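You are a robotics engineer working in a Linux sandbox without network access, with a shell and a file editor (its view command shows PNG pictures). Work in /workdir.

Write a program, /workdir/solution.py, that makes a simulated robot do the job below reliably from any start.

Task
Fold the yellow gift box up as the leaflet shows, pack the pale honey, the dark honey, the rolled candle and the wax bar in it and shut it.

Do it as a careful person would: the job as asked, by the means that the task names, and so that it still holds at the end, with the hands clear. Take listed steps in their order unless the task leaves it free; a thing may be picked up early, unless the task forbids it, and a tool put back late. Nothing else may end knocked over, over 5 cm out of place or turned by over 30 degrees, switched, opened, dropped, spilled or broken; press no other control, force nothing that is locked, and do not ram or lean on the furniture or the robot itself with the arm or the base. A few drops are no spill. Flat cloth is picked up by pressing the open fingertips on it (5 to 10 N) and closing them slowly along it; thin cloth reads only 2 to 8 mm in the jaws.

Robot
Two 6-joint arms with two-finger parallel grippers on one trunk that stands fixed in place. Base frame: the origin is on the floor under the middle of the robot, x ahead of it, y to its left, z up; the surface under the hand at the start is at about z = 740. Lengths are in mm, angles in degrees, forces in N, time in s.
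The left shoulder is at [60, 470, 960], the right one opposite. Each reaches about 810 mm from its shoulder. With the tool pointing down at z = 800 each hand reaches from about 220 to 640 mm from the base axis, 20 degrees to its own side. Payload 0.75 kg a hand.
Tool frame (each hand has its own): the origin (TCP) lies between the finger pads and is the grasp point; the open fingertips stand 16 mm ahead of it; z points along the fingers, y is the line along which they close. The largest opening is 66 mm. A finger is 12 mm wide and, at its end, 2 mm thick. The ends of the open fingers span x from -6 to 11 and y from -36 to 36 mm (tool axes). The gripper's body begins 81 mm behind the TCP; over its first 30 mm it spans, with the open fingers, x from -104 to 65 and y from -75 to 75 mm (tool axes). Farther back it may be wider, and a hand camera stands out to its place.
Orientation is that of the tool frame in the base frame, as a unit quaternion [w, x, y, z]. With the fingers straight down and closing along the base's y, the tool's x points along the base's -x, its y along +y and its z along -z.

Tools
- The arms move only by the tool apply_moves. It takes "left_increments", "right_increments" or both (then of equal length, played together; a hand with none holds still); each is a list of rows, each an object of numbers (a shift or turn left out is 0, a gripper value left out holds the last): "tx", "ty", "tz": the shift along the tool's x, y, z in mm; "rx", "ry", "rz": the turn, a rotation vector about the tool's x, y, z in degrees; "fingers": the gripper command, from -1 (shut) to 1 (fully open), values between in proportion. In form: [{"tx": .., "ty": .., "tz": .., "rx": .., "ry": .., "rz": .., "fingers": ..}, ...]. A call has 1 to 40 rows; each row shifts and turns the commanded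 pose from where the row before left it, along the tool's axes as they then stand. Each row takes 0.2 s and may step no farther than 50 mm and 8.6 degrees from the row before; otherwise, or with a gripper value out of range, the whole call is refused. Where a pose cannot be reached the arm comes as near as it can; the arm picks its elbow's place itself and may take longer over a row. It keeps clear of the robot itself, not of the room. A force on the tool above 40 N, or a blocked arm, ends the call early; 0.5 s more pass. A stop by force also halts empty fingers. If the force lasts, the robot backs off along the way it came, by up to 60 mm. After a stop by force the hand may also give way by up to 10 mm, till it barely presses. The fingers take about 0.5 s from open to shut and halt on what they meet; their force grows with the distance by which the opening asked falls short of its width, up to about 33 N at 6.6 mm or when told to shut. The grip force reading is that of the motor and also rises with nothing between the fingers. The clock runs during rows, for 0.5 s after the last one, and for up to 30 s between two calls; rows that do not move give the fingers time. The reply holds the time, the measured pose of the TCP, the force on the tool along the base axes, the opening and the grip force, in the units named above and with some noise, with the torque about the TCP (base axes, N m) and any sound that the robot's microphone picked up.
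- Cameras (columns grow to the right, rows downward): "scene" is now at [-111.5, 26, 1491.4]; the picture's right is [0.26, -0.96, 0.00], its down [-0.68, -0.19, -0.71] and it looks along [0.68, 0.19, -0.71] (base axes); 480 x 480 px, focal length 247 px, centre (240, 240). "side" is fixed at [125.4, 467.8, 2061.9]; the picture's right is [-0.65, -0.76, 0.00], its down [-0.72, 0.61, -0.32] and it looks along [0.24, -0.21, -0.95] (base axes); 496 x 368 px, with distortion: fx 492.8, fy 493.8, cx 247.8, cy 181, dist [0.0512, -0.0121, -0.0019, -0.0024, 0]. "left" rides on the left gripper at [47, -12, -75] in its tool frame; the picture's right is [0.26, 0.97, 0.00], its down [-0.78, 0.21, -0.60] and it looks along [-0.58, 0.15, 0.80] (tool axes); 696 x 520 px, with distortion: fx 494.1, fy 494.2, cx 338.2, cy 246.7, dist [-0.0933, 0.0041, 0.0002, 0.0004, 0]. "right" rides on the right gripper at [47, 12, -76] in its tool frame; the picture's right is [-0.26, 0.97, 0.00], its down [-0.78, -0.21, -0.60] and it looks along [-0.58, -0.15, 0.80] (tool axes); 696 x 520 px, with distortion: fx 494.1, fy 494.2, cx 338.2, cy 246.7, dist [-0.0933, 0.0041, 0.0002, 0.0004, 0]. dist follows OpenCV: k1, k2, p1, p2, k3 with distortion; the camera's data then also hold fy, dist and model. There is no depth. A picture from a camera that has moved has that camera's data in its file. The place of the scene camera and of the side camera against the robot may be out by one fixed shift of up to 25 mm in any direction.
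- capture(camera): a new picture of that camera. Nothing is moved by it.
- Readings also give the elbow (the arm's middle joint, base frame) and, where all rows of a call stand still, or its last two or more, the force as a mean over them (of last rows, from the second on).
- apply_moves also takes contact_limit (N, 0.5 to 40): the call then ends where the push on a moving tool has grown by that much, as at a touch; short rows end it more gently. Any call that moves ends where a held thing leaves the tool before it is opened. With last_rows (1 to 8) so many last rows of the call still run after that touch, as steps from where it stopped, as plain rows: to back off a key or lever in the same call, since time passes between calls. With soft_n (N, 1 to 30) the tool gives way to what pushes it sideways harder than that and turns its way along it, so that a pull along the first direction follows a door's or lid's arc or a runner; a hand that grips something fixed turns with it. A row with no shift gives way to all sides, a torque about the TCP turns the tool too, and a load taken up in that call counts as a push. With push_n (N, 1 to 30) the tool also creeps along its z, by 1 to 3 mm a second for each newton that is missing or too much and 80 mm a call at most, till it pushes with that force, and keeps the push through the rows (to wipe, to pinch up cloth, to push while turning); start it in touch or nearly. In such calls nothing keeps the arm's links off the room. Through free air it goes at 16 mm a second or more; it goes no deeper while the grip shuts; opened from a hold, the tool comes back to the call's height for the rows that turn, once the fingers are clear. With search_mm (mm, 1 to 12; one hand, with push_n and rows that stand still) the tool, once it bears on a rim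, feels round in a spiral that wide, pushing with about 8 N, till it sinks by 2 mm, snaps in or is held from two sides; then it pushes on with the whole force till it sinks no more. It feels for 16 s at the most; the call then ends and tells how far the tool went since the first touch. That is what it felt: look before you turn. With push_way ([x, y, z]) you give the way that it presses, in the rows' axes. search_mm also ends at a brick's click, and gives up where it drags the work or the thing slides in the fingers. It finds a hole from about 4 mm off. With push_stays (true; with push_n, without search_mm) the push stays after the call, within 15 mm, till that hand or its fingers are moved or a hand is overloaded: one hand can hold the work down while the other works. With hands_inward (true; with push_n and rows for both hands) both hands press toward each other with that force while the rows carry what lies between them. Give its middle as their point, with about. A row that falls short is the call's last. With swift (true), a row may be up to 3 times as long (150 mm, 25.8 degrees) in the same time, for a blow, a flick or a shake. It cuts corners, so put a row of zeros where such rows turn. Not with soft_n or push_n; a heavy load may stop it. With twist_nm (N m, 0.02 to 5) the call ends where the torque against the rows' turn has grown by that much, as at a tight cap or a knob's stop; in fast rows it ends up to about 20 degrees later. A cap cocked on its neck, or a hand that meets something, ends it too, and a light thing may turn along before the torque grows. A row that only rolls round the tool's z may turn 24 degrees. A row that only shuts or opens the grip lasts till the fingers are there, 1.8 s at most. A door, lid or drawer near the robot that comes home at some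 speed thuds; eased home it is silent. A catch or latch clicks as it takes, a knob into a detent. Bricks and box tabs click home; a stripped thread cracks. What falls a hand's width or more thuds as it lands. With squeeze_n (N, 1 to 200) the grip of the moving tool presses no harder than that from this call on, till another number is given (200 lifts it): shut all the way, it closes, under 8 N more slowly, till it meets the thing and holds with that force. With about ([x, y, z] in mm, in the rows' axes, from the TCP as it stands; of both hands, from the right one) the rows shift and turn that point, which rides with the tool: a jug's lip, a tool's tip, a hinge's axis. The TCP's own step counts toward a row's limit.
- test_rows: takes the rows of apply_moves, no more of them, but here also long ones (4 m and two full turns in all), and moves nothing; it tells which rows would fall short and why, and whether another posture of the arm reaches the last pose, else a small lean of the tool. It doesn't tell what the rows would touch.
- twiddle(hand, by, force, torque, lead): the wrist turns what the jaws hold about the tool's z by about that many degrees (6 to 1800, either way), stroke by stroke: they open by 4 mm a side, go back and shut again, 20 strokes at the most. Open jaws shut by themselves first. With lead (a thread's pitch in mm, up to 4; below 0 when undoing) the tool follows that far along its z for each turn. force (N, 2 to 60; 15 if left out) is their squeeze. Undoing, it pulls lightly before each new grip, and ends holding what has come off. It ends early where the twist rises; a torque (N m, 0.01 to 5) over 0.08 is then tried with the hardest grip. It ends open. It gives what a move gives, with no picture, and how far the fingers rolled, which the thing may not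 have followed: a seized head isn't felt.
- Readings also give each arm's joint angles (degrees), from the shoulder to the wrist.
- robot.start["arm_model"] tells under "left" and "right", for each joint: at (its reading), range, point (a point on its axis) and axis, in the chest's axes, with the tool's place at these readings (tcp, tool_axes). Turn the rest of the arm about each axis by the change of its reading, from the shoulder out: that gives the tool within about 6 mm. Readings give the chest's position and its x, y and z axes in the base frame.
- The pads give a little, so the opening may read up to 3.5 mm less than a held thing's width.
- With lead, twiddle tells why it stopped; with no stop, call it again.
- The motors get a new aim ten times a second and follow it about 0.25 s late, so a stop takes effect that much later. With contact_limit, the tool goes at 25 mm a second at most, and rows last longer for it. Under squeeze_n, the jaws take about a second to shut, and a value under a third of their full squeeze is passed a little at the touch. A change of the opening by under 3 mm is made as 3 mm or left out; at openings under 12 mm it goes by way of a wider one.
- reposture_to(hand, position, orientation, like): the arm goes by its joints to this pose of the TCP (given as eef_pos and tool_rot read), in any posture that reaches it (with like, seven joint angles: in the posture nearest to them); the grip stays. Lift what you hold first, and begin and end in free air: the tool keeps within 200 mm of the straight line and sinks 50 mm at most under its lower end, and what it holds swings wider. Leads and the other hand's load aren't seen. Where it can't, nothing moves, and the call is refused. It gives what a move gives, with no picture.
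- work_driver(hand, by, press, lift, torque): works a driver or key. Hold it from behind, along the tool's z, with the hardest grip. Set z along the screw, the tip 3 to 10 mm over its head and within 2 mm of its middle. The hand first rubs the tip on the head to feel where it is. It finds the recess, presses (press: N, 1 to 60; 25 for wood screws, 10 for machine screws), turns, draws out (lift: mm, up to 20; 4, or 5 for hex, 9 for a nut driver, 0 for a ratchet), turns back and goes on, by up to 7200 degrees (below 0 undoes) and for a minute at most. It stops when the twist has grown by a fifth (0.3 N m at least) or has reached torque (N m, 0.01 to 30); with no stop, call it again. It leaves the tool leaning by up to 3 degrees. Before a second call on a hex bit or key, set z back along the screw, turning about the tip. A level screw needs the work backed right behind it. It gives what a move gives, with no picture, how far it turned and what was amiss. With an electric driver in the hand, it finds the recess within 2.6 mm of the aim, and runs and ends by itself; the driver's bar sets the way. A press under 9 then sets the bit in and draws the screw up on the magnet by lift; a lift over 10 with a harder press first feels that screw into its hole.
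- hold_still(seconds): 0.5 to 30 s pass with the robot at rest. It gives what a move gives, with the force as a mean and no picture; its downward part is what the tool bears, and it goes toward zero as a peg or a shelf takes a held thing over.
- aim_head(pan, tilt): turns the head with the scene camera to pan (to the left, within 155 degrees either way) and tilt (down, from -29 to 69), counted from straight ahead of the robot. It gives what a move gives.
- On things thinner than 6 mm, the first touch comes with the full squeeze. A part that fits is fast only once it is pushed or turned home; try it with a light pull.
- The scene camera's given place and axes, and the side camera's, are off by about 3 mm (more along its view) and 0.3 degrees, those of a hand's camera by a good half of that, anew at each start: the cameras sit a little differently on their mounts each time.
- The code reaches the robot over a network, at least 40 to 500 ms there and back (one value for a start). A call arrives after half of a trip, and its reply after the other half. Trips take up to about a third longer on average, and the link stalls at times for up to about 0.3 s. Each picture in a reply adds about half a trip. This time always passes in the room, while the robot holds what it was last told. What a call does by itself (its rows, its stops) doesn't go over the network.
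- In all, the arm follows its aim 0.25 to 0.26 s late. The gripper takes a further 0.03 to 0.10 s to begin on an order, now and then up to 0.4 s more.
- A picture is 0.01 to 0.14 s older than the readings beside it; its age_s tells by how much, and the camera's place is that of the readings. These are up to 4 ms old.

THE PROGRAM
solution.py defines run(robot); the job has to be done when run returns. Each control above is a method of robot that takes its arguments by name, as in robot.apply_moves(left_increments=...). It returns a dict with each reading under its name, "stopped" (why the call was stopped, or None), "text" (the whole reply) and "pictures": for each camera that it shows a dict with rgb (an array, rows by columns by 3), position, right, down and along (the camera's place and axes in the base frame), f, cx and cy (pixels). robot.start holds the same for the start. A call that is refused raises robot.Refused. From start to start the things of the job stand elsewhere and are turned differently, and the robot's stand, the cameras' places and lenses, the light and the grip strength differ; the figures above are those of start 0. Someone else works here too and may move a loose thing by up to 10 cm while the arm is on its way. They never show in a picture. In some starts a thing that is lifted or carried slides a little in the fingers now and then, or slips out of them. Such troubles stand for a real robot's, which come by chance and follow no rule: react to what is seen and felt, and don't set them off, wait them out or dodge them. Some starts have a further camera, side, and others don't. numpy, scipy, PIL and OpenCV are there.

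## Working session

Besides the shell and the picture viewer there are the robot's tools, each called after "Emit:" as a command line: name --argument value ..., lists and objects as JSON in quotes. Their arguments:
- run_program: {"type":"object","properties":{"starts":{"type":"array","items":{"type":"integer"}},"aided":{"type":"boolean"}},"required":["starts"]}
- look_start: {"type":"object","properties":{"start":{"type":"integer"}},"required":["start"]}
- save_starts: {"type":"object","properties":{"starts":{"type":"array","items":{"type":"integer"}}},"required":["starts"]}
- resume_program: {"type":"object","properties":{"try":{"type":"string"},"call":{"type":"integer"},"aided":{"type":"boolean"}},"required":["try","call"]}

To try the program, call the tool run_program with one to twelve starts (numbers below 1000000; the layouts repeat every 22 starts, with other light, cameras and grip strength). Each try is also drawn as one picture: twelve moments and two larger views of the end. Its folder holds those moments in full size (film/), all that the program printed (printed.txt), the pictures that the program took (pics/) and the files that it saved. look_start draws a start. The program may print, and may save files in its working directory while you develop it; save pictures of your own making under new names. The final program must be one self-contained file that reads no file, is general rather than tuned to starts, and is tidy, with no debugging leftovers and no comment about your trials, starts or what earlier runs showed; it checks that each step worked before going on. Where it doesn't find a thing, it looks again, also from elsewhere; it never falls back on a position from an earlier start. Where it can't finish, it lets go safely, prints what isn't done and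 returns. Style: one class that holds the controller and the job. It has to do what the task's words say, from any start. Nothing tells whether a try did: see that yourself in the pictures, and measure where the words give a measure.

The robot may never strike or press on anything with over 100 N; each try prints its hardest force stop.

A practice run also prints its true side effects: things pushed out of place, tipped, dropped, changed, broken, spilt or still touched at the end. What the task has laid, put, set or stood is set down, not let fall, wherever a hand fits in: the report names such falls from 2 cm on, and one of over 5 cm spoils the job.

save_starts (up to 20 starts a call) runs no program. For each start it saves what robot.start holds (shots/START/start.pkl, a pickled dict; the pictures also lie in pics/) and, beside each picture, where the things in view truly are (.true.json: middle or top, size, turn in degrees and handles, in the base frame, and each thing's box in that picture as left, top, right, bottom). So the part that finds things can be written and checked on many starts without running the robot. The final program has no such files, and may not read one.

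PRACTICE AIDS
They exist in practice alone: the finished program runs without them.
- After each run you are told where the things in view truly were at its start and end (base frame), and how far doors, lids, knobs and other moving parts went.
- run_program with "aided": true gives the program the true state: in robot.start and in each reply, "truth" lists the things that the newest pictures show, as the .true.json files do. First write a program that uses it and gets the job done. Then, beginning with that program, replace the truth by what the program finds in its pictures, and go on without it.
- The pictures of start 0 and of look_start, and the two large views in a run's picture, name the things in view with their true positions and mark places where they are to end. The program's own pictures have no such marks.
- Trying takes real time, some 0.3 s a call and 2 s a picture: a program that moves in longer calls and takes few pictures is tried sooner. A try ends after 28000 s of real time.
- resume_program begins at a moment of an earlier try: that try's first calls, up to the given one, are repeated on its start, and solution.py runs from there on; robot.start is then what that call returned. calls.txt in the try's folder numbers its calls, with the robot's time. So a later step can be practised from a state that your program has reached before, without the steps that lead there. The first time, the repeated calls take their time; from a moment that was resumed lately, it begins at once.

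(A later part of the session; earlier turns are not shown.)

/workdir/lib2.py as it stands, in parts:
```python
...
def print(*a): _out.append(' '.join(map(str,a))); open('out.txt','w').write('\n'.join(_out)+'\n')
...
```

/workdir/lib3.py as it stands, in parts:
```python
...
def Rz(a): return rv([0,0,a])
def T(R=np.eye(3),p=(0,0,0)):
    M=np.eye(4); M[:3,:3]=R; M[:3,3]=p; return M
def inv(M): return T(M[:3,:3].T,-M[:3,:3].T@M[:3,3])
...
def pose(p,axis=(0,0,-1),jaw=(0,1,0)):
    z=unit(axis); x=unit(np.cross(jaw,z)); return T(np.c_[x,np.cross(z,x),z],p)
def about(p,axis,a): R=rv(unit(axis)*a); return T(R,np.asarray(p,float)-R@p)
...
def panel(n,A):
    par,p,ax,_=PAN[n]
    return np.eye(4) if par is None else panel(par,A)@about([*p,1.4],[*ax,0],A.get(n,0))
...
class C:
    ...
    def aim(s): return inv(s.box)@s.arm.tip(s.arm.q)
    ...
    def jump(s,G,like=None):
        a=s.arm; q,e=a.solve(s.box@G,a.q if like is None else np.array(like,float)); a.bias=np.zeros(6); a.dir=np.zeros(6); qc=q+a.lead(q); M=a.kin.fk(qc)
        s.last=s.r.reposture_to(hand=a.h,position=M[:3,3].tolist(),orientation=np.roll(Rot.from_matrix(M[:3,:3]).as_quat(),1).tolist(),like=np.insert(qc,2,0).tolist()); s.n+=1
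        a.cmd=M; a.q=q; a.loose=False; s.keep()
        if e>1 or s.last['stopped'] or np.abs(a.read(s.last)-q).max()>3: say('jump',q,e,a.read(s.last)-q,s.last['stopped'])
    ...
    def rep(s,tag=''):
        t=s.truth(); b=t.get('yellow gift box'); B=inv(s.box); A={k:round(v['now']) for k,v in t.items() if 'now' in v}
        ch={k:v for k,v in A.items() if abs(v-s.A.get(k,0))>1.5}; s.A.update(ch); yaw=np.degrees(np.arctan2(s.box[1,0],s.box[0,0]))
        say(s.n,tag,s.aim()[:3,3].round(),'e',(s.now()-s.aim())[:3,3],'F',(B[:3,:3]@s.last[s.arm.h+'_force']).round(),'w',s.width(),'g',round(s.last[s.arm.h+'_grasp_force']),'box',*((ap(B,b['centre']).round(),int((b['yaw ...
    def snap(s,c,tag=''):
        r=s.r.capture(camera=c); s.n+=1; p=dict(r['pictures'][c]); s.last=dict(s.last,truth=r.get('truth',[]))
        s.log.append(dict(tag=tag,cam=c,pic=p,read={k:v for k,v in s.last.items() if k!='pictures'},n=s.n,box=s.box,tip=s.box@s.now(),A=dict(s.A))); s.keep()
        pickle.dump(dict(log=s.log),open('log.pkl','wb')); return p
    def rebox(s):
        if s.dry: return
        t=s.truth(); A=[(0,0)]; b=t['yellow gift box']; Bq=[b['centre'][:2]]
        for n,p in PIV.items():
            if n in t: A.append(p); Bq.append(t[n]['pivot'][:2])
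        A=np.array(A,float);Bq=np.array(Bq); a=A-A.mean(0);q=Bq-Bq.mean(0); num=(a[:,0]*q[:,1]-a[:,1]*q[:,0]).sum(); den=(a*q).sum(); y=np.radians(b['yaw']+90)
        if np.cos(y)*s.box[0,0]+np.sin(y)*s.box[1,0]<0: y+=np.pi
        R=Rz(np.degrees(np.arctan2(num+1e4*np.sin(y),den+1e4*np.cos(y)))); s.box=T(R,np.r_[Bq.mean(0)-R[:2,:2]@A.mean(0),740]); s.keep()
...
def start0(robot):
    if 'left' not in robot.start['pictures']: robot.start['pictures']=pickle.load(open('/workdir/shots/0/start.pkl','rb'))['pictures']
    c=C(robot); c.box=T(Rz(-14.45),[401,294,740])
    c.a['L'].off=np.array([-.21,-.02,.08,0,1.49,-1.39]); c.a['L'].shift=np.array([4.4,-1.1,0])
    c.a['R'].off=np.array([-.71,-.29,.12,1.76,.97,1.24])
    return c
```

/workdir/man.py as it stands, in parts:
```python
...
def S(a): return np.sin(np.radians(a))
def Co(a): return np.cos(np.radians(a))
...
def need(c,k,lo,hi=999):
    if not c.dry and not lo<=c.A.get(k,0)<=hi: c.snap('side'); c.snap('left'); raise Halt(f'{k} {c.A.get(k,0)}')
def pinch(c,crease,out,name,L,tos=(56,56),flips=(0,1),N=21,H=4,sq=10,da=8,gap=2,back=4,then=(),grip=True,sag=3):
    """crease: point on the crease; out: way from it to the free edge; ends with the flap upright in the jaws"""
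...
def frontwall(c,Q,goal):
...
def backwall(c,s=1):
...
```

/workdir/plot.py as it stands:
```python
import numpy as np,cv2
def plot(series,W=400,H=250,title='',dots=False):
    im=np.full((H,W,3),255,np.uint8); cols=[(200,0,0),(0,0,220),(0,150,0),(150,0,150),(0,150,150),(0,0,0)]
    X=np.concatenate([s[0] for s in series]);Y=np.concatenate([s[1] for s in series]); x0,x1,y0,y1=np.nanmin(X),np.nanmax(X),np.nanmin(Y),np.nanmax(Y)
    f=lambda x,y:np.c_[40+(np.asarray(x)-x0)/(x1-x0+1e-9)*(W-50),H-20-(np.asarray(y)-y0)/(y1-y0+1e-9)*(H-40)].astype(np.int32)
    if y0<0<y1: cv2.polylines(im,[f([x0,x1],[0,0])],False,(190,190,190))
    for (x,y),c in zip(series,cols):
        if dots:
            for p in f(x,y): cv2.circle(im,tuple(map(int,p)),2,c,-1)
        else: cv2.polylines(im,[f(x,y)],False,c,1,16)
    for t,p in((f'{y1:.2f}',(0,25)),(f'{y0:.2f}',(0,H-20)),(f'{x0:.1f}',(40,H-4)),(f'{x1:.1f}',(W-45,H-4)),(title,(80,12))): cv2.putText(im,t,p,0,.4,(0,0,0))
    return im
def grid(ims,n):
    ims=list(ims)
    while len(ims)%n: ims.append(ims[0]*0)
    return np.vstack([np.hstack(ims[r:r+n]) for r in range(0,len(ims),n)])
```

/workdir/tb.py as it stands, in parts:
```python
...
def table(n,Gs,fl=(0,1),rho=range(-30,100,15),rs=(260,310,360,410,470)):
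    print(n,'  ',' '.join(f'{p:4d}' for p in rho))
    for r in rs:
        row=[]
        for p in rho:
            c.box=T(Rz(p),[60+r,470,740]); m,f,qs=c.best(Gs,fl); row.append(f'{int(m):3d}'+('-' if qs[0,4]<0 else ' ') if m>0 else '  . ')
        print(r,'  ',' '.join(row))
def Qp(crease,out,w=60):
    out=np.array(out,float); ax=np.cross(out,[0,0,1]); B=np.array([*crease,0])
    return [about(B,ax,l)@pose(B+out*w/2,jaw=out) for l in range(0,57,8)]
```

```bash
cd /workdir && cat man.py && cat mk.sh dry.py pr.sh show.py tb.py && diff <(cat lib3.py man.py) solution.py
```

```text
class Halt(Exception): pass
def run(robot):
    try: job(robot)
    except Halt as e: say('HALT',e)
def S(a): return np.sin(np.radians(a))
def Co(a): return np.cos(np.radians(a))
def drag(c,goal,F=8):
    G=pose([0,0,2.8],jaw=[0,1,0]); D=inv(c.box)@goal
    m,f,qs=c.best([sh(z=60)@G,G,lerp(G,D@G,.5),D@G]); G=G@(FLIP if f else np.eye(4))
    c.jump(sh(z=100)@G,qs[0]); c.settle(sh(z=8)@G,66); c.go(G,step=2); c.go([G]*2,F=[0,0,-F]); c.rep('press')
    c.go(D@G,step=8,turn=3,F=[0,0,-F]); c.rep('drag'); c.go(sh(z=50)@D@G); c.box=goal; c.rep('up')
def need(c,k,lo,hi=999):
    if not c.dry and not lo<=c.A.get(k,0)<=hi: c.snap('side'); c.snap('left'); raise Halt(f'{k} {c.A.get(k,0)}')
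def pinch(c,crease,out,name,L,tos=(56,56),flips=(0,1),N=21,H=4,sq=10,da=8,gap=2,back=4,then=(),grip=True,sag=3):
    """crease: point on the crease; out: way from it to the free edge; ends with the flap upright in the jaws"""
    out=np.array(out,float); ax=np.cross(out,[0,0,1]); w0=min(66,L+gap+back); back=w0-L-gap; B=np.array([*crease,0])-out*back
    def Q0(z,l,w): return about(B+[0,0,z]-out*(2 if l>0 else 0),ax,l)@pose(B+[0,0,z]+out*w/2,jaw=out)
    m,f,qs=c.best([Q0(70,0,66)]+[Q0(2.8,l,62) for l in range(0,max(tos),5)]+list(then),flips); say('best',round(m),f); X=FLIP if f else np.eye(4); F=np.array([0,0,-N]); FH=F-out*H
    Q=lambda *a:Q0(*a)@X; l0=-2.6
    if m<2: raise Halt('margin')
    c.swing(qs[0],w0); c.settle(Q(8,l0,w0)); c.go(Q(2.6,l0,w0),step=2); c.press(F); c.rep('press'); rest=0; w=w0; left=len(tos); c.slip=np.zeros(3); c.corr=np.zeros(3)
    def note(a): return f"{a}:{c.truth().get(name,{}).get('now',0):.0f},{c.width():.1f},g{c.last['left_grasp_force']:.0f},F{c.F@out:.0f},{-c.F[2]:.0f},s{c.slip@out:.1f}"
    for to in tos:
        w1=back+L*Co(rest)+1.4*S(rest)-1
        c.bear([Q(2.4,l0,u) for u in np.interp(range(7),[0,4],[w,w1])],FH,w1-(8 if rest else 2),squeeze_n=7); tr=[note('sq')]; w=c.width() if not c.dry else w1
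        for a in np.r_[3,10:to-3:da,to]:
            c.bear([Q(2.4,a,w)],FH,w-7,squeeze_n=sq if 3<a<20 else 8); tr.append(note(a))
            if (c.width()<w-5.5 and c.last['left_grasp_force']<2.5 or c.last['stopped']) and not c.dry:
                say(*tr); c.rep('lost'); c.go(sh(z=6)@c.aim()); c.go([sh(z=9)@c.aim(),Q(70,0,66)],66)
                if c.arm.loose: c.jump(Q(70,0,66))
                c.snap('side'); c.rebox(); return None
        c.wait(3); top=rest+to; a=to-top*.4-sag; rest=top*.55-sag; c.corr*=0; left-=1
        c.bear([Q(2.4,a,w)],FH); tr.append(note('r')); c.bear([Q(2.4,a,u) for u in np.linspace(w,w0,4)[1:]],F,np.linspace(w,w0,4)[1:]); w=w0; tr.append(note('o'))
        if not left and not grip: say(*tr); c.go([T(p=c.slip)@Q(2.8,a,w)@sh(z=-z) for z in(5,70)],step=10); c.rep('off'); return Q
        l0=0 if left else -1; c.bear([Q(2.4,l0,w)],F); say(*tr,note('b')); c.rep('back'); c.corr*=0
    ws=np.linspace(w,5,14)
    for i in(0,7): c.bear([Q(2.4,l0,u) for u in ws[i:i+7]],F,ws[i:i+7],squeeze_n=10); c.rep('close')
    c.box=c.box@sh(*c.slip[:2])
    return Q
def frontwall(c,Q,goal):
    G=Q(12,0,2.8); G0=inv(panel('fw',dict(fw=90)))@pose([-56.5,G[1,3],24],jaw=G[:3,1]); H=lambda th:panel('fw',dict(fw=th))@G0
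    c.go(Q(5,0,5),5); c.go(H(90),step=8); c.go([H(90)]*3,0,squeeze_n=200); c.rep('grip')
    D=inv(c.box)@goal; c.go([lerp(np.eye(4),D,t)@H(90) for t in np.linspace(0,1,9)[1:]],turn=3,step=12); c.box=goal; c.rep('carried')
    K=lambda b,a:about([56.5,0,1.4],[0,1,0],b)@H(a)
    for bs in((10,20,30),(40,50),(58,65)): c.go([K(b,min(90,75+b/5)) for b in bs],turn=4); c.rep(f'base {bs[-1]}')
    c.wait(3); c.snap('side'); c.go([K(b,70) for b in(50,40,30,20,10,0)],turn=4); c.go(H(90),turn=4); c.rep('down')
    for th in(110,125,138): c.go(H(th),turn=3); c.rep(th)
    c.wait(4); c.rep('held'); c.go(H(84),turn=3); c.go([H(84)]*2,30); c.go(H(84)@sh(z=-70)); c.rep('off')
def backwall(c,s=1):
    G0=pose([101.5,124*s,1.4],[-Co(52),-s*S(52),0],[0,0,1]); G0=G0 if G0[1,0]*s<0 else G0@FLIP
    H=lambda th,e,dz=0:sh(z=dz)@panel('lbe' if s>0 else 'rbe',dict(bw=th,lbe=e,rbe=e))@G0
    a=c.A.get('bw',30) if not c.dry else 30
    path=[H(a,30),H(60,25),H(90,0),H(120,-20),H(138,-25)]
    pre=sh(z=-8)@H(a+3,25)
    m,f,qs=c.best([sh(z=120)@pre@sh(z=-50)]+path,(0,)); say('best',m,f,qs[[0,-1]].round())
    c.go(sh(z=70)@c.aim()); c.swing(qs[0],44); c.settle([pre@sh(z=-50),pre]); c.rep('at'); c.snap('side')
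    c.go([pre,H(a+3,25),H(a+5,27)],[44,20,0],squeeze_n=200); c.rep('grip')
    for th,e,dz in((60,22,0),(80,8,-1),(100,-5,-2),(120,-17,-2),(130,-20,-2),(138,-22,-2)):
        c.go(H(th,e,dz),turn=3); c.rep(th)
    c.wait(4); c.rep('held'); c.snap('side')
    c.go([H(120,-15,-1),H(86,0)],turn=3); c.go([H(86,0)]*2,30); c.rep('open'); c.go(H(86,0)@sh(z=-60)); c.rep('off'); c.snap('side')
cd /workdir; cat lib3.py man.py - > solution.py; python3 dry.py $1 && sed 's/  */ /g' /tmp/dry/out.txt | grep -E "^(jump|unreach|CLR|best)" | head -${2:-12}
import sys,pickle,os,runpy,json,glob
from lib3 import *
class Refused(Exception): pass
class Mock:
    Refused=Refused; mock=1; seen=0
    def __init__(s,n):
        s.start=pickle.load(open(f'/workdir/shots/{n}/start.pkl','rb')); s.st=dict(s.start); s.k={h:Kin(s.start,h) for h in('left','right')}
        s.c={h:tool(s.start,h) for h in s.k}; s.n=0
        s.st['truth']=s.start['truth']=json.load(open(f'/workdir/shots/{n}/pics/000_side.true.json'))['things']; s.st['text']=''
    def apply_moves(s,**k):
        s.n+=1
        for h in s.k:
            for i,r in enumerate(k.get(h+'_increments',[])):
                t=[r.get(a,0) for a in('tx','ty','tz')]; w=[r.get(a,0) for a in('rx','ry','rz')]
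                if np.linalg.norm(t)>50 or np.linalg.norm(w)>8.6: print('STEP',s.n,h,i,t,w)
                s.c[h]=s.c[h]@T(rv(w),t); q,e=s.k[h].ik(s.c[h],joints(s.st,h)); s.st[h+'_joint angles']=list(np.insert(q,2,0))
                if e>0 and s.n!=s.seen: s.seen=s.n; print('REACH',s.n,h,i,q,round(e))
                if 'fingers' in r: s.st[h+'_gripper_width']=33*(1+r['fingers'])
            M=s.c[h]; s.st[h+'_eef_pos']=list(M[:3,3]); s.st[h+'_tool_rot']=list(np.roll(Rot.from_matrix(M[:3,:3]).as_quat(),1))
        return dict(s.st)
    def reposture_to(s,hand,position,orientation,like):
        M=s.c[hand]=T(qR(orientation),position); s.st[hand+'_joint angles']=like; s.st[hand+'_eef_pos']=position; s.st[hand+'_tool_rot']=orientation; return dict(s.st)
    def __getattr__(s,a):
        def f(**k): s.n+=1; return dict(s.st)
        return f
os.makedirs('/tmp/dry',exist_ok=True); m=Mock(sys.argv[1] if len(sys.argv)>1 else 0); os.chdir('/tmp/dry')
runpy.run_path('/workdir/solution.py')['run'](m); print('dry ok',m.n)
d=$(ls -d /workdir/runs/* | tail -1); echo $d; cat $d/out.txt | sed 's/  */ /g' | cut -c1-${1:-230}
import sys,glob,pickle,cv2,numpy as np
from plot import grid
run=sorted(glob.glob('runs/*'))[-1] if len(sys.argv)<2 or sys.argv[1]=='-' else glob.glob(f'runs/{sys.argv[1]}*')[0]
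n=int(sys.argv[2]) if len(sys.argv)>2 else 4
L=pickle.load(open(run+'/log.pkl','rb'))['log']
if len(sys.argv)>3: L=[L[i] for i in eval(sys.argv[3])]
W=int(sys.argv[4]) if len(sys.argv)>4 else 348; H=W*3//4; ims=[]
for l in L:
    im=l['pic']['rgb'][...,::-1]
    if l['cam'] in('left','right'): im=im[::-1,::-1]
    if l['cam']=='side': im=im[90:330,90:410]
    if l['cam']=='scene': im=im[150:345,100:360]
    im=cv2.resize(im,(W,H),interpolation=cv2.INTER_AREA if im.shape[1]>W else cv2.INTER_CUBIC).copy(); cv2.putText(im,f"{l['n']} {l['tag']}",(3,14),0,.5,(255,0,255),2); ims.append(im)
cv2.imwrite('v/a.png',grid(ims,n))
from lib3 import *
exec(open('man.py').read())
st=pickle.load(open('shots/0/start.pkl','rb'))
class R: start=st
c=C(R)
def table(n,Gs,fl=(0,1),rho=range(-30,100,15),rs=(260,310,360,410,470)):
    print(n,'  ',' '.join(f'{p:4d}' for p in rho))
    for r in rs:
        row=[]
        for p in rho:
            c.box=T(Rz(p),[60+r,470,740]); m,f,qs=c.best(Gs,fl); row.append(f'{int(m):3d}'+('-' if qs[0,4]<0 else ' ') if m>0 else '  . ')
        print(r,'  ',' '.join(row))
def Qp(crease,out,w=60):
    out=np.array(out,float); ax=np.cross(out,[0,0,1]); B=np.array([*crease,0])
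    return [about(B,ax,l)@pose(B+out*w/2,jaw=out) for l in range(0,57,8)]
282a283,291
> def job(robot):
>     c=start0(robot); c.jump(c.aim())
>     goal=T(Rz(22),[370,330,740]); D=inv(c.box)@goal
>     then=[D@panel('fw',dict(fw=a))@pose([-79,-40,1.4],[1,0,0],[0,0,-1]) for a in(90,115,138)]
>     for k in range(2):
>         Q=pinch(c,(-56.5,-40),(-1,0,0),'fw',62.8,tos=(50,50),gap=2,then=then)
>         if Q: break
>     frontwall(c,Q,goal); c.snap('side'); c.rep(); c.rebox(); need(c,'fw',70); need(c,'bw',18)
>     backwall(c)
```

View /workdir/start0/pics/000_scene.png

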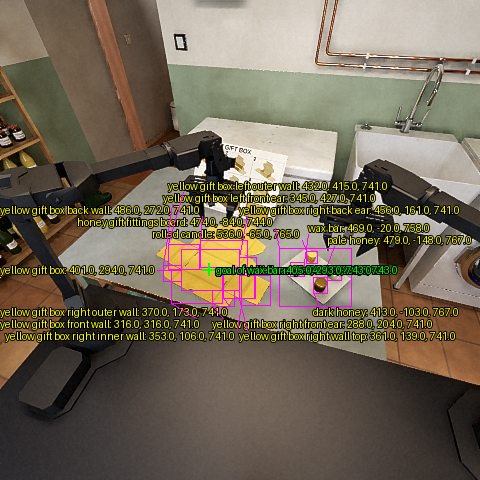

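```bash
cd /workdir && python3 -c "
import json
t=json.load(open('shots/0/pics/000_side.true.json'))
for x in t['things']: print({k:v for k,v in x.items() if k not in('box',)})
print({k:v for k,v in t.items() if k!='things'})
"; cat job.txt | head -20; ls runs | tail -5; ls pics v
```

```text
{'name': 'yellow gift box', 'centre': [401.0, 294.0, 741.0], 'size': [186.0, 113.0, 3.0], 'yaw': -104.0, 'tilt': 0, 'foot_top_z': [740.0, 743.0]}
{'name': 'pale honey', 'centre': [479.0, -148.0, 767.0], 'size': [40.0, 40.0, 39.0], 'yaw': 146.0, 'tilt': 0, 'foot_top_z': [748.0, 787.0]}
{'name': 'yellow gift box inside', 'top': [405.0, 293.0, 743.0], 'size': [142.0, 86.0], 'yaw': -104.0}
{'name': 'dark honey', 'centre': [413.0, -103.0, 767.0], 'size': [40.0, 40.0, 39.0], 'yaw': 146.0, 'tilt': 0, 'foot_top_z': [748.0, 787.0]}
{'name': 'rolled candle', 'centre': [536.0, -65.0, 765.0], 'size': [32.0, 32.0, 34.0], 'yaw': 146.0, 'tilt': 0, 'foot_top_z': [748.0, 782.0]}
{'name': 'wax bar', 'centre': [469.0, -20.0, 758.0], 'size': [44.0, 26.0, 20.0], 'yaw': -124.0, 'tilt': 0, 'foot_top_z': [748.0, 768.0]}
{'name': 'yellow gift box right outer wall', 'centre': [370.0, 173.0, 741.0], 'moves': 'turns', 'axis': [-0.97, 0.25, 0.0], 'pivot': [378.0, 204.0, 741.0], 'now': -0.0, 'shut_open': [90.0, 0.0]}
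{'name': 'yellow gift box right front ear', 'centre': [288.0, 204.0, 741.0], 'handles': [[287.0, 185.0, 741.0]], 'moves': 'turns', 'axis': [-0.97, 0.25, 0.0], 'pivot': [293.0, 229.0, 741.0], 'now': -0.0, 'shut_open': [90.0, 0.0]}
{'name': 'honey gift fittings board', 'centre': [474.0, -84.0, 744.0], 'size': [160.0, 200.0, 8.0], 'yaw': 146.0, 'tilt': 0, 'foot_top_z': [740.0, 748.0]}
{'name': 'yellow gift box right wall top', 'centre': [361.0, 139.0, 741.0], 'moves': 'turns', 'axis': [-0.97, 0.25, 0.0], 'pivot': [362.0, 143.0, 741.0], 'now': 0.0, 'shut_open': [90.0, 0.0]}
{'name': 'yellow gift box front wall', 'centre': [316.0, 316.0, 741.0], 'moves': 'turns', 'axis': [0.25, 0.97, 0.0], 'pivot': [346.0, 308.0, 741.0], 'now': 0.0, 'shut_open': [90.0, 0.0]}
{'name': 'yellow gift box right back ear', 'centre': [456.0, 161.0, 741.0], 'handles': [[448.0, 144.0, 741.0]], 'moves': 'turns', 'axis': [-0.97, 0.25, 0.0], 'pivot': [465.0, 185.0, 741.0], 'now': 0.0, 'shut_open': [90.0, 0.0]}
{'name': 'yellow gift box right inner wall', 'centre': [353.0, 106.0, 741.0], 'handles': [[347.0, 84.0, 741.0]], 'moves': 'turns', 'axis': [-0.97, 0.25, 0.0], 'pivot': [360.0, 136.0, 741.0], 'now': 0.0, 'shut_open': [90.0, 0.0]}
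{'name': 'yellow gift box back wall', 'centre': [486.0, 272.0, 741.0], 'moves': 'turns', 'axis': [-0.25, -0.97, 0.0], 'pivot': [456.0, 280.0, 741.0], 'now': -0.0, 'shut_open': [90.0, 0.0]}
{'name': 'yellow gift box left front ear', 'centre': [345.0, 427.0, 741.0], 'handles': [[354.0, 445.0, 741.0]], 'moves': 'turns', 'axis': [0.97, -0.25, 0.0], 'pivot': [337.0, 403.0, 741.0], 'now': -0.0, 'shut_open': [90.0, 0.0]}
{'name': 'yellow gift box left outer wall', 'centre': [432.0, 415.0, 741.0], 'moves': 'turns', 'axis': [0.97, -0.25, 0.0], 'pivot': [424.0, 385.0, 741.0], 'now': -0.0, 'shut_open': [90.0, 0.0]}
{'time_s': 0.0}
def job(robot):
    c=start0(robot); c.jump(c.aim())
    for k in range(2):
        if pinch(c,(56.5,-102),(1,0,0),'bw',60.1,tos=(46,50),grip=False,sag=10): break
    c.go(sh(z=40)@c.aim()); c.snap('side'); c.rep(); need(c,'bw',20); c.rebox()
    goal=T(Rz(20),[370,330,740]); D=inv(c.box)@goal
    then=[D@panel('fw',dict(fw=a))@pose([-79,-40,1.4],[1,0,0],[0,0,-1]) for a in(90,115,138)]
    for k in range(2):
        Q=pinch(c,(-56.5,-40),(-1,0,0),'fw',62.8,tos=(48,48),gap=2,then=then)
        if Q: break
    frontwall(c,Q,goal); c.snap('side'); c.rep(); c.rebox(); need(c,'fw',70)
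    backwall(c)
038_start0
039_start0
040_start0
041_start0
042_start0
pics:

v:
a.png
b.png
mosaic.png
```

View /workdir/shots/0/pics/000_side.png

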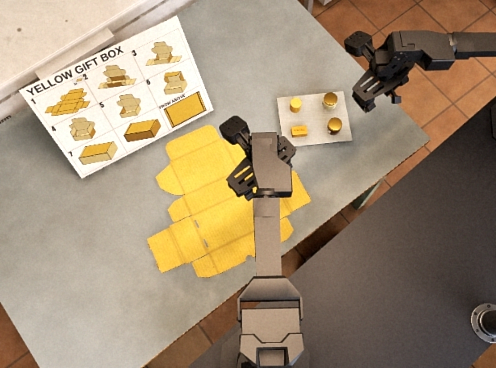

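```bash
cd /workdir && cat > t13.py <<'E'
from tb import *
for Y in(-40,0,40):
  for fl in(0,1):
    G0=inv(panel('fw',dict(fw=90)))@pose([-56.5,Y,24],jaw=[-1,0,0])
    H=lambda th:panel('fw',dict(fw=th))@G0
    K=lambda b,a:about([56.5,0,1.4],[0,1,0],b)@H(a)
    if Y==-40:
        table(f'pinch {Y} f{fl}',Qp((-56.5,Y),(-1,0,0)),(fl,),rs=(260,310,360,410))
        table(f'lift {Y} f{fl}',[K(b,min(90,75+b/5)) for b in range(0,66,8)],(fl,),rs=(260,310,360,410))
        table(f'over {Y} f{fl}',[H(a) for a in range(90,139,8)],(fl,),rs=(260,310,360,410))
G0=pose([101.5,124,1.4],[-Co(52),-S(52),0],[0,0,1])
for fl in(0,1):
    H=lambda th,e:panel('lbe',dict(bw=th,lbe=e))@G0
    table(f'back f{fl}',[H(25,30),H(60,25),H(90,0),H(120,-20),H(138,-25)],(fl,),rs=(260,310,360,410))
print(G0[:3,:3])
E
python3 t13.py
```

```text
pinch -40 f0     -30  -15    0   15   30   45   60   75   90
260     12   12   13   15   18   18    4    .    . 
310     18   18   19   21   23   22    7    .    . 
360     23   21   20   19   19   20    9    .    . 
410     17   14   13   12   12   13   11    .    . 
lift -40 f0     -30  -15    0   15   30   45   60   75   90
260     10    2    3    .    .    .    .    .    . 
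310     10    5    4    4    .    .    .    .    . 
360      1    .    .    .    .    .    .    .    . 
410      .    .    .    .    .    .    .    .    . 
over -40 f0     -30  -15    0   15   30   45   60   75   90
260     22   23   23   24   26   24   10    .    . 
310     26   27   26   26   26   27   12    .    . 
360     23   21   20   19   20   21   14    0    . 
410     16   14   12   11   12   13   15    1    . 
pinch -40 f1     -30  -15    0   15   30   45   60   75   90
260     11   12   13   16   18   21   24   26   28 
310     17   18   19   21   24   25   26   28   30 
360     23   21   20   19   19   19   21   23   25 
410     17   14   12   11   11   12   14   17   19 
lift -40 f1     -30  -15    0   15   30   45   60   75   90
260      .    .    4   11   15   20   26   32   37 
310      0    5    4    4    8   14   21   29   36 
360      1    .    .    .    .    6   15   24   30 
410      .    .    .    .    .    .    6   15   23 
over -40 f1     -30  -15    0   15   30   45   60   75   90
260     22   23   24   25   26   28   30   31   32 
310     26   27   26   26   26   26   28   30   32 
360     24   21   20   19   19   20   22   24   27 
410     17   14   12   11   11   12   15   18   21 
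back f0     -30  -15    0   15   30   45   60   75   90
260      6   11   17   23   28   23   10    .    . 
310      .    .    9   17   24   27   13    0    . 
360      .    .    .    9   19   27   18    6    . 
410      .    .    .    .   13   23   25   12    . 
back f1     -30  -15    0   15   30   45   60   75   90
260      .    .    4-  12-  21-  21-   8-   .    . 
310      .    .    .    7-  18-  25-  11-   .    . 
360      .    .    .    1-  14-  26-  17-   6-   2-
410      .    .    .    .   10-  22-  24-  15-  11-
[[ 0.8  0.  -0.6]
 [-0.6  0.  -0.8]
 [ 0.   1.   0. ]]
```

```bash
cd /workdir && ./mk.sh <<'E'
def job(robot):
    c=start0(robot); c.jump(c.aim())
    goal=T(Rz(38),[355,390,740])
    for k in range(2):
        Q=pinch(c,(-56.5,-40),(-1,0,0),'fw',62.8,tos=(50,50),gap=2,flips=(1,))
        if Q: break
    frontwall(c,Q,goal); c.snap('side'); c.rep(); c.rebox(); need(c,'fw',70); need(c,'bw',18)
    backwall(c)
E
cat /tmp/dry/out.txt | tail -32 | cut -c1-150
```

```text
dry ok 71
best 25 1
best 19.059656979052644 0 [[-49. 13. 116. 39. 88. 115.]
7 press [-88. -40.   1.] e [-9.1  5.4 -9.4] F [ 0.  0. -1.] w 66.0 g 0 box [ 0. -0.  1.] 0 0 
sq:0,61.0,g0,F0,-0,s0.0 3:0,56.0,g0,F0,-0,s0.0 10:0,56.0,g0,F0,-0,s0.0 18:0,56.0,g0,F0,-0,s0.0 26:0,56.0,g0,F0,-0,s0.0 34:0,56.0,g0,F0,-0,s0.0 42:0,56
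19 back [-88. -40.   2.] e [-4.3  1.1 -1.5] F [ 0.  0. -1.] w 66.0 g 0 box [ 0. -0.  1.] 0 0 
sq:0,49.9,g0,F0,-0,s0.0 3:0,50.9,g0,F0,-0,s0.0 10:0,50.9,g0,F0,-0,s0.0 18:0,50.9,g0,F0,-0,s0.0 26:0,50.9,g0,F0,-0,s0.0 34:0,50.9,g0,F0,-0,s0.0 42:0,50
31 back [-88. -40.   2.] e [-4.4  1.1 -1.5] F [ 0.  0. -1.] w 66.0 g 0 box [ 0. -0.  1.] 0 0 
32 close [-74. -40.   2.] e [-4.1  3.4 -7.6] F [ 0.  0. -1.] w 37.84615384615385 g 0 box [ 0. -0.  1.] 0 0 
33 close [-58. -40.   2.] e [-4.4  3.4 -8.3] F [ 0.  0. -1.] w 4.999999999999999 g 0 box [ 0. -0.  1.] 0 0 
36 grip [-56. -40.  24.] e [-0.7 -0.1 -1.5] F [ 0.  0. -1.] w 0.0 g 0 box [ 0. -0.  1.] 0 0 
37 carried [-56. -40.  24.] e [ 3.9 -5.2  9.9] F [ 0.  0. -1.] w 0.0 g 0 box [ -23. -104.    1.] -52 0 
38 base 30 [-33. -40.  79.] e [ 2.8 -3.6  2.1] F [ 0.  0. -1.] w 0.0 g 0 box [ -23. -104.    1.] -52 0 
39 base 50 [ -0. -40. 104.] e [ 2.9 -2.7  3. ] F [ 0.  0. -1.] w 0.0 g 0 box [ -23. -104.    1.] -52 0 
40 base 65 [ 29. -40. 114.] e [ 3.  -1.8  3.7] F [ 0.  0. -1.] w 0.0 g 0 box [ -23. -104.    1.] -52 0 
44 down [-56. -40.  24.] e [ 2.4 -3.8  1.1] F [ 0.  0. -1.] w 0.0 g 0 box [ -23. -104.    1.] -52 0 
45 110 [-49. -40.  23.] e [ 2.7 -3.6  1.4] F [ 0.  0. -1.] w 0.0 g 0 box [ -23. -104.    1.] -52 0 
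46 125 [-44. -40.  20.] e [ 2.7 -3.4  1.8] F [ 0.  0. -1.] w 0.0 g 0 box [ -23. -104.    1.] -52 0 
47 138 [-40. -40.  17.] e [ 2.8 -3.   2.1] F [ 0.  0. -1.] w 0.0 g 0 box [ -23. -104.    1.] -52 0 
48 held [-40. -40.  17.] e [ 2.8 -3.   2.1] F [ 0.  0. -1.] w 0.0 g 0 box [ -23. -104.    1.] -52 0 
51 off [-66. -40.  93.] e [ 1.3 -8.9 12.7] F [ 0.  0. -1.] w 30.0 g 0 box [ -23. -104.    1.] -52 0 
52  [-66. -40.  93.] e [ 1.3 -8.9 12.7] F [ 0.  0. -1.] w 30.0 g 0 box [ -23. -104.    1.] -52 0 
best 19.059656979052644 0 [[-49.  13. 116.  39.  88. 115.]
 [-50.  20. 158.  94.  47. -59.]]
58 at [ 86. 121.  30.] e [-1.9 -1.7 -1. ] F [ 0.  0. -1.] w 44.0 g 0 box [ -23. -104.    1.] -52 0 
60 grip [ 85. 120.  40.] e [ 4.8 -1.   8.4] F [ 0.  0. -1.] w 0.0 g 0 box [ -23. -104.    1.] -52 0 
61 60 [ 68. 122.  47.] e [4.3 1.5 6.4] F [ 0.  0. -1.] w 0.0 g 0 box [ -23. -104.    1.] -52 0 
62 80 [ 60. 124.  46.] e [-2.7 -1.2  0.6] F [ 0.  0. -1.] w 0.0 g 0 box [ -23. -104.    1.] -52 0 
63 100 [ 52. 124.  44.] e [-1.1  0.6 -0.2] F [ 0.  0. -1.] w 0.0 g 0 box [ -23. -104.    1.] -52 0 
64 120 [ 43. 123.  43.] e [2.3 0.1 4.8] F [ 0.  0. -1.] w 0.0 g 0 box [ -23. -104.    1.] -52 0 
65 130 [ 36. 122.  41.] e [-3.1  0.4 -1.6] F [ 0.  0. -1.] w 0.0 g 0 box [ -23. -104.    1.] -52 0 
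66 138 [ 32. 122.  39.] e [-2.9 -1.4  0.6] F [ 0.  0. -1.] w 0.0 g 0 box [ -23. -104.    1.] -52 0 
67 held [ 32. 122.  39.] e [-2.9 -1.4  0.6] F [ 0.  0. -1.] w 0.0 g 0 box [ -23. -104.    1.] -52 0 
70 open [ 60. 124.  46.] e [4.1 1.7 5.9] F [ 0.  0. -1.] w 30.0 g 0 box [ -23. -104.    1.] -52 0 
71 off [ 62. 171.  83.] e [6.9 3.2 8.1] F [ 0.  0. -1.] w 30.0 g 0 box [ -23. -104.    1.] -52 0 
```

Emit:
resume_program --try "026_start0" --call 1 --aided true

```text
start 0: the program ran to its end; ended at 116 s after 52 calls; force stops 1, the hardest at 40 N; side effects: none; picture: runs/043_start0/film.png
truly, at the start (base frame, mm): yellow gift box middle [401.0, 294.0, 741.0], turned -104.0 degrees; pale honey middle [479.0, -148.0, 767.0], turned 146.0 degrees; yellow gift box inside top [405.0, 293.0, 743.0], turned -104.0 degrees; dark honey middle [413.0, -103.0, 767.0], turned 146.0 degrees; rolled candle middle [536.0, -65.0, 765.0], turned 146.0 degrees; wax bar middle [469.0, -20.0, 758.0], turned -124.0 degrees; yellow gift box right outer wall middle [370.0, 173.0, 741.0], turned to -0.0 degrees (shut 90.0, open 0.0); yellow gift box right front ear middle [288.0, 204.0, 741.0], turned to -0.0 degrees (shut 90.0, open 0.0); honey gift fittings board middle [474.0, -84.0, 744.0], turned 146.0 degrees; yellow gift box right wall top middle [361.0, 139.0, 741.0], turned to 0.0 degrees (shut 90.0, open 0.0); yellow gift box front wall middle [316.0, 316.0, 741.0], turned to 0.0 degrees (shut 90.0, open 0.0); yellow gift box right back ear middle [456.0, 161.0, 741.0], turned to 0.0 degrees (shut 90.0, open 0.0); yellow gift box right inner wall middle [353.0, 106.0, 741.0], turned to 0.0 degrees (shut 90.0, open 0.0); yellow gift box back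 wall middle [486.0, 272.0, 741.0], turned to -0.0 degrees (shut 90.0, open 0.0); yellow gift box left front ear middle [345.0, 427.0, 741.0], turned to -0.0 degrees (shut 90.0, open 0.0); yellow gift box left outer wall middle [432.0, 415.0, 741.0], turned to -0.0 degrees (shut 90.0, open 0.0)
truly, at the end (base frame, mm): yellow gift box middle [356.0, 387.0, 756.0], turned -52.0 degrees; pale honey middle [479.0, -148.0, 767.0], turned 146.0 degrees; yellow gift box inside top [359.0, 389.0, 757.0], turned -52.0 degrees; dark honey middle [413.0, -103.0, 767.0], turned 146.0 degrees; rolled candle middle [536.0, -65.0, 765.0], turned 146.0 degrees; wax bar middle [469.0, -20.0, 758.0], turned -124.0 degrees; yellow gift box front wall middle [311.0, 352.0, 802.0], turned to 70.4 degrees (shut 90.0, open 0.0); yellow gift box right front ear middle [381.0, 261.0, 801.0], turned to -0.6 degrees (shut 90.0, open 0.0); yellow gift box right outer wall middle [433.0, 288.0, 757.0], turned to 0.7 degrees (shut 90.0, open 0.0); yellow gift box right wall top middle [454.0, 261.0, 757.0], turned to -0.1 degrees (shut 90.0, open 0.0); yellow gift box left front ear middle [240.0, 442.0, 801.0], turned to -0.7 degrees (shut 90.0, open 0.0); yellow gift box right inner wall middle [475.0, 234.0, 757.0], turned to -0.0 degrees (shut 90.0, open 0.0); yellow gift box back wall middle [424.0, 440.0, 742.0], turned to 14.8 degrees (shut 90.0, open 0.0); yellow gift box right back ear middle [493.0, 348.0, 742.0], turned to 0.0 degrees (shut 90.0, open 0.0); yellow gift box left outer wall middle [279.0, 485.0, 757.0], turned to 0.8 degrees (shut 90.0, open 0.0); yellow gift box left wall top middle [257.0, 513.0, 757.0], turned to -0.1 degrees (shut 90.0, open 0.0)
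truly, parts that move: yellow gift box right outer wall turns from 90 (shut) to 0 (open) degrees: -0 at the start, -0 to 1.3 on the way, 0.7 at the end; yellow gift box right front ear turns from 90 (shut) to 0 (open) degrees: -0 at the start, -0.6 to -0 on the way, -0.6 at the end; yellow gift box right wall top turns from 90 (shut) to 0 (open) degrees: 0 at the start, -0.1 to 0 on the way, -0.1 at the end; yellow gift box front wall turns from 90 (shut) to 0 (open) degrees: 0 at the start, 0 to 121.3 on the way, 70.4 at the end; yellow gift box right back ear turns from 90 (shut) to 0 (open) degrees: 0 at the start, 0 to 0 on the way, 0 at the end; yellow gift box right inner wall turns from 90 (shut) to 0 (open) degrees: 0 at the start, -0.1 to 0 on the way, -0 at the end; yellow gift box back wall turns from 90 (shut) to 0 (open) degrees: -0 at the start, -0.8 to 37.1 on the way, 14.8 at the end; yellow gift box left front ear turns from 90 (shut) to 0 (open) degrees: -0 at the start, -0.7 to -0 on the way, -0.7 at the end
```

```bash
cd /workdir && ./pr.sh 330; python3 show.py - 3
```

```text
/workdir/runs/043_start0
best 25 1
5 press [-88. -40. 1.] e [-0.6 -0.1 -0.2] F [-1. -1. 20.] w 65.7 g 0 box [ 0. -0. 2.] 0 0 
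15 STOP stopped in row 8 (left hand): the force on the tool passed its limit at 40 N (the readings are from after the 
sq:0,62.1,g4,F-14,25,s2.1 3:6,61.9,g9,F-11,18,s2.3 10:12,61.7,g8,F-10,18,s2.4 18:21,61.4,g7,F-9,18,s2.3 26:29,60.5,g7,F-10,20,s2.9 34:36,60.3,g6,F-9,18,s2.8 42:44,60.3,g6,F-10,21,s2.5 50:52,60.5,g7,F-11,20,s2.6 r:29,61.7,g10,F-11,20,s0.8 o:26,64.1,g0,F8,6,s-1.0 b:26,66.1,g0,F6,7,s-0.7
17 back [-88. -40. 3.] e [0. 0. 0.] F [ 6. -3. 7.] w 66.1 g 0 box [ 2. -0. 2.] 0 0 fw=26
sq:28,50.2,g4,F-4,5,s-3.1 3:33,48.1,g8,F-12,21,s-1.6 10:40,48.1,g8,F-7,12,s-1.9 18:48,47.9,g9,F-8,16,s-2.6 26:56,47.9,g9,F-8,15,s-3.1 34:64,47.7,g9,F-9,17,s-3.6 42:72,47.5,g8,F-9,16,s-4.4 50:80,47.3,g8,F-11,18,s-5.1 r:59,43.0,g1,F8,1,s-9.4 o:45,65.5,g0,F8,11,s-12.8 b:45,66.1,g0,F9,7,s-12.6
29 back [-76. -39. 2.] e [-0. 0. -0.] F [ 9. -3. 7.] w 66.1 g 0 box [11. -0. 2.] 0 0 fw=45
30 close [-65. -39. 3.] e [-0. 0. -0.] F [-10. -0. 15.] w 37.4 g 0 box [9. 0. 2.] 0 0 fw=50
31 close [-51. -38. 3.] e [-0. 0. 0.] F [-5. 0. 16.] w 5.2 g 2 box [ 7. -0. 1.] 0 0 fw=81
34 grip [-56. -40. 24.] e [ 3.1 -1.3 5.9] F [-5. 2. 2.] w 2.0 g 33 box [ 2. -2. 18.] 0 11 fw=77 bw=6
35 carried [-56. -40. 24.] e [ 2.2 -3.5 5. ] F [ 3. -7. -1.] w 2.0 g 33 box [ 2. -5. 17.] -1 11 
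36 base 30 [-33. -40. 79.] e [ 0.1 -1.4 4.4] F [-5. 5. 1.] w 2.0 g 33 box [18. -3. 58.] 0 25 fw=84 bw=10
37 base 50 [ -0. -40. 104.] e [ 0.4 -1.2 5.4] F [-7. 5. 2.] w 2.0 g 33 box [44. -2. 72.] 0 40 fw=92 bw=21
38 base 65 [ 29. -40. 114.] e [ 1.3 -1. 6.4] F [-8. 4. 2.] w 2.0 g 34 box [62. -3. 74.] 0 54 fw=96 bw=37
42 down [-56. -40. 24.] e [ 1. -3.1 5.1] F [-3. 5. 2.] w 1.8 g 33 box [-0. -4. 15.] 0 13 fw=77 bw=15
43 110 [-49. -40. 23.] e [ 0.4 -3.1 5.2] F [-4. 5. 3.] w 2.0 g 33 box [ 6. -4. 14.] 0 12 fw=97
44 125 [-44. -40. 20.] e [ 0.4 -3.5 5.7] F [-5. 5. 5.] w 2.2 g 33 box [12. -4. 13.] 0 11 fw=110
45 138 [-40. -40. 17.] e [ 0.2 -4.8 9.8] F [-8. 8. 14.] w 2.3 g 33 box [15. -5. 13.] 0 12 fw=120
46 held [-40. -40. 17.] e [-0. -4.6 8.8] F [-6. 5. 11.] w 2.3 g 33 box [15. -5. 12.] 0 11 
49 off [-66. -40. 93.] e [ 1.8 -4.5 5.1] F [ 1. 0. -5.] w 29.9 g 0 box [-1. -3. 16.] 0 15 fw=70
50 [-66. -40. 93.] e [ 1.8 -4.5 5.1] F [ 1. 0. -5.] w 29.9 g 0 box [-1. -3. 16.] 0 15 
HALT bw 15
```

View /workdir/v/a.png

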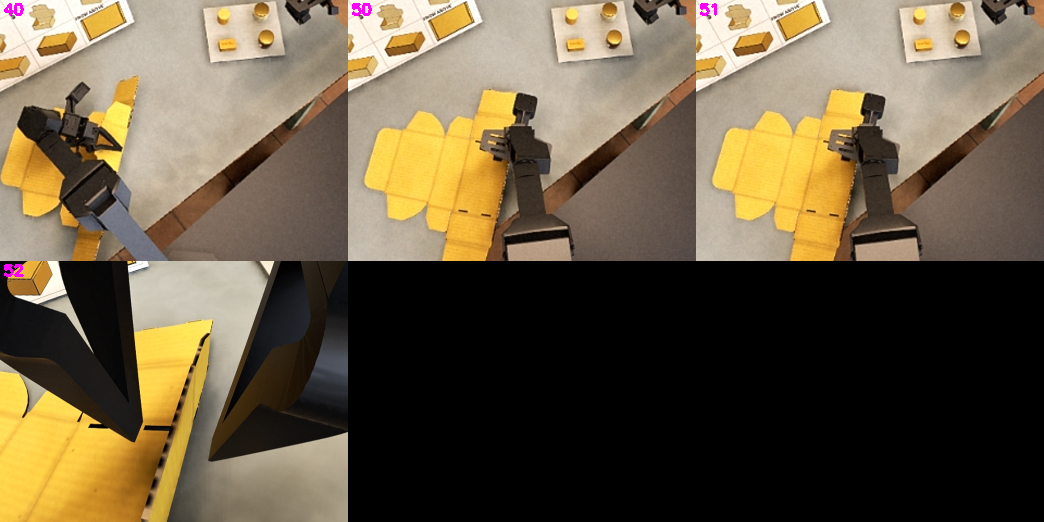

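```bash
cd /workdir && cat > t13.py <<'E'
from tb import *
for Y in(-40,40):
    G0=inv(panel('fw',dict(fw=90)))@pose([-56.5,Y,6],jaw=[-1,0,0])
    H=lambda th:panel('fw',dict(fw=th))@G0
    K=lambda b,a:about([56.5,0,1.4],[0,1,0],b)@H(a)
    for nm,P in dict(l65=[(0,88),(30,92),(60,95),(75,80),(90,65),(115,40),(138,17)],l50=[(0,88),(30,92),(60,95),(75,80),(90,60),(115,30),(138,2)]).items():
        table(f'{nm} {Y}',[K(b,a) for b,a in P],rs=(220,260,310,360,410),rho=range(0,181,15))
E
python3 t13.py
```

```text
l65 -40       0   15   30   45   60   75   90  105  120  135  150  165  180
220      .    .    2    7   14   21   25   27   28   25   15    5    . 
260      .    .    .    0    9   18   24   30   33   30   19    6    . 
310      .    .    .    .    0   11   19   27   34   31   22    9    . 
360      .    .    .    .    .    0   13   23   32   32   23   13    . 
410      .    .    .    .    .    .    5   18   27   26   24   14    3 
l50 -40       0   15   30   45   60   75   90  105  120  135  150  165  180
220     12   14   16   19   21   23   25   27   28   25   15    5    . 
260      5    6   10   15   21   28   30   31   33   30   19    6    . 
310      .    .    .    5   12   21   29   36   39   31   22    9    . 
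360      .    .    .    .    .   12   23   32   34   32   23   12    . 
410      .    .    .    .    .    .   15   26   27   26   24   14    5 
l65 40       0   15   30   45   60   75   90  105  120  135  150  165  180
220      .    0    4   10   13   15   17   20   16   10    0    .    . 
260      .    .    .    4   12   19   21   24   24   14    3    .    . 
310      .    .    .    .    6   17   26   29   31   21    8    .    . 
360      .    .    .    .    .   12   22   31   34   25   13    .    . 
410      .    .    .    .    .    3   17   27   36   26   16    4    3 
l50 40       0   15   30   45   60   75   90  105  120  135  150  165  180
220     12   10   10   11   13   15   17   20   16   10    0    .    . 
260      5    7   12   15   17   19   21   24   24   14    3    .    . 
310      .    .    0   10   19   24   26   29   31   21    8    .    . 
360      .    .    .    .   13   23   32   34   34   25   12    .    . 
410      .    .    .    .    .   15   26   36   36   26   16    6    5 
```

```bash
cd /workdir && cat lay.py plot.py | head -60
```

```text
from lib1 import *
from plot import grid
import json,glob
def things(n):
    T={}
    for f in glob.glob(f'shots/{n}/pics/*.true.json'):
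        for t in json.load(open(f))['things']: T[t['name']]=t
    return T
if __name__=='__main__':
    ims=[]; s_=.24
    for n in range(20):
        s=pickle.load(open(f'shots/{n}/start.pkl','rb')); t=things(n); b=t.get('yellow gift box inside'); o=t.get('honey gift fittings board')
        if b:
            c=np.array(b['top'][:2])-[60,470]; az=np.degrees(np.arctan2(c[1],c[0]))
            print(n,b['top'][:2],b['yaw']+90,'r',round(np.hypot(*c)),'az',round(az),'rel',round(b['yaw']+90-az),'board',o and o['centre'][:2],o and o['yaw'])
        p=s['pictures']['side']; Y,X=np.meshgrid(np.arange(900,-400,-1/s_),np.arange(1000,0,-1/s_))
        uv=proj(p,ap(inv(campose(p)),np.stack([X,Y,X*0+740],-1))).astype(np.float32)
        im=cv2.remap(p['rgb'][...,::-1].copy(),uv[...,0],uv[...,1],cv2.INTER_CUBIC)
        for y in(470,-470):
            cc=(int((900-y)*s_),int(940*s_)); cv2.circle(im,cc,4,(0,0,255),-1); cv2.circle(im,cc,int(700*s_),(0,0,255),1)
        cv2.line(im,(0,int(815*s_)),(400,int(815*s_)),(255,0,0),1); cv2.putText(im,str(n),(3,18),0,.6,(255,0,255),2); ims.append(im)
    cv2.imwrite('v/a.png',grid(ims,5))
import numpy as np,cv2
def plot(series,W=400,H=250,title='',dots=False):
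    im=np.full((H,W,3),255,np.uint8); cols=[(200,0,0),(0,0,220),(0,150,0),(150,0,150),(0,150,150),(0,0,0)]
    X=np.concatenate([s[0] for s in series]);Y=np.concatenate([s[1] for s in series]); x0,x1,y0,y1=np.nanmin(X),np.nanmax(X),np.nanmin(Y),np.nanmax(Y)
    f=lambda x,y:np.c_[40+(np.asarray(x)-x0)/(x1-x0+1e-9)*(W-50),H-20-(np.asarray(y)-y0)/(y1-y0+1e-9)*(H-40)].astype(np.int32)
    if y0<0<y1: cv2.polylines(im,[f([x0,x1],[0,0])],False,(190,190,190))
    for (x,y),c in zip(series,cols):
        if dots:
            for p in f(x,y): cv2.circle(im,tuple(map(int,p)),2,c,-1)
        else: cv2.polylines(im,[f(x,y)],False,c,1,16)
    for t,p in((f'{y1:.2f}',(0,25)),(f'{y0:.2f}',(0,H-20)),(f'{x0:.1f}',(40,H-4)),(f'{x1:.1f}',(W-45,H-4)),(title,(80,12))): cv2.putText(im,t,p,0,.4,(0,0,0))
    return im
def grid(ims,n):
    ims=list(ims)
    while len(ims)%n: ims.append(ims[0]*0)
    return np.vstack([np.hstack(ims[r:r+n]) for r in range(0,len(ims),n)])
```

```bash
cd /workdir && python3 -c "
import cv2,numpy as np
from plot import grid
ims=[]
for n in range(20):
    im=cv2.imread(f'shots/{n}/pics/000_side.png'); im=cv2.resize(im,(300,223),interpolation=cv2.INTER_AREA); cv2.putText(im,str(n),(3,18),0,.7,(255,0,255),2); ims.append(im)
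cv2.imwrite('v/b.png',grid(ims,5))"
```

```text
(no output)
```

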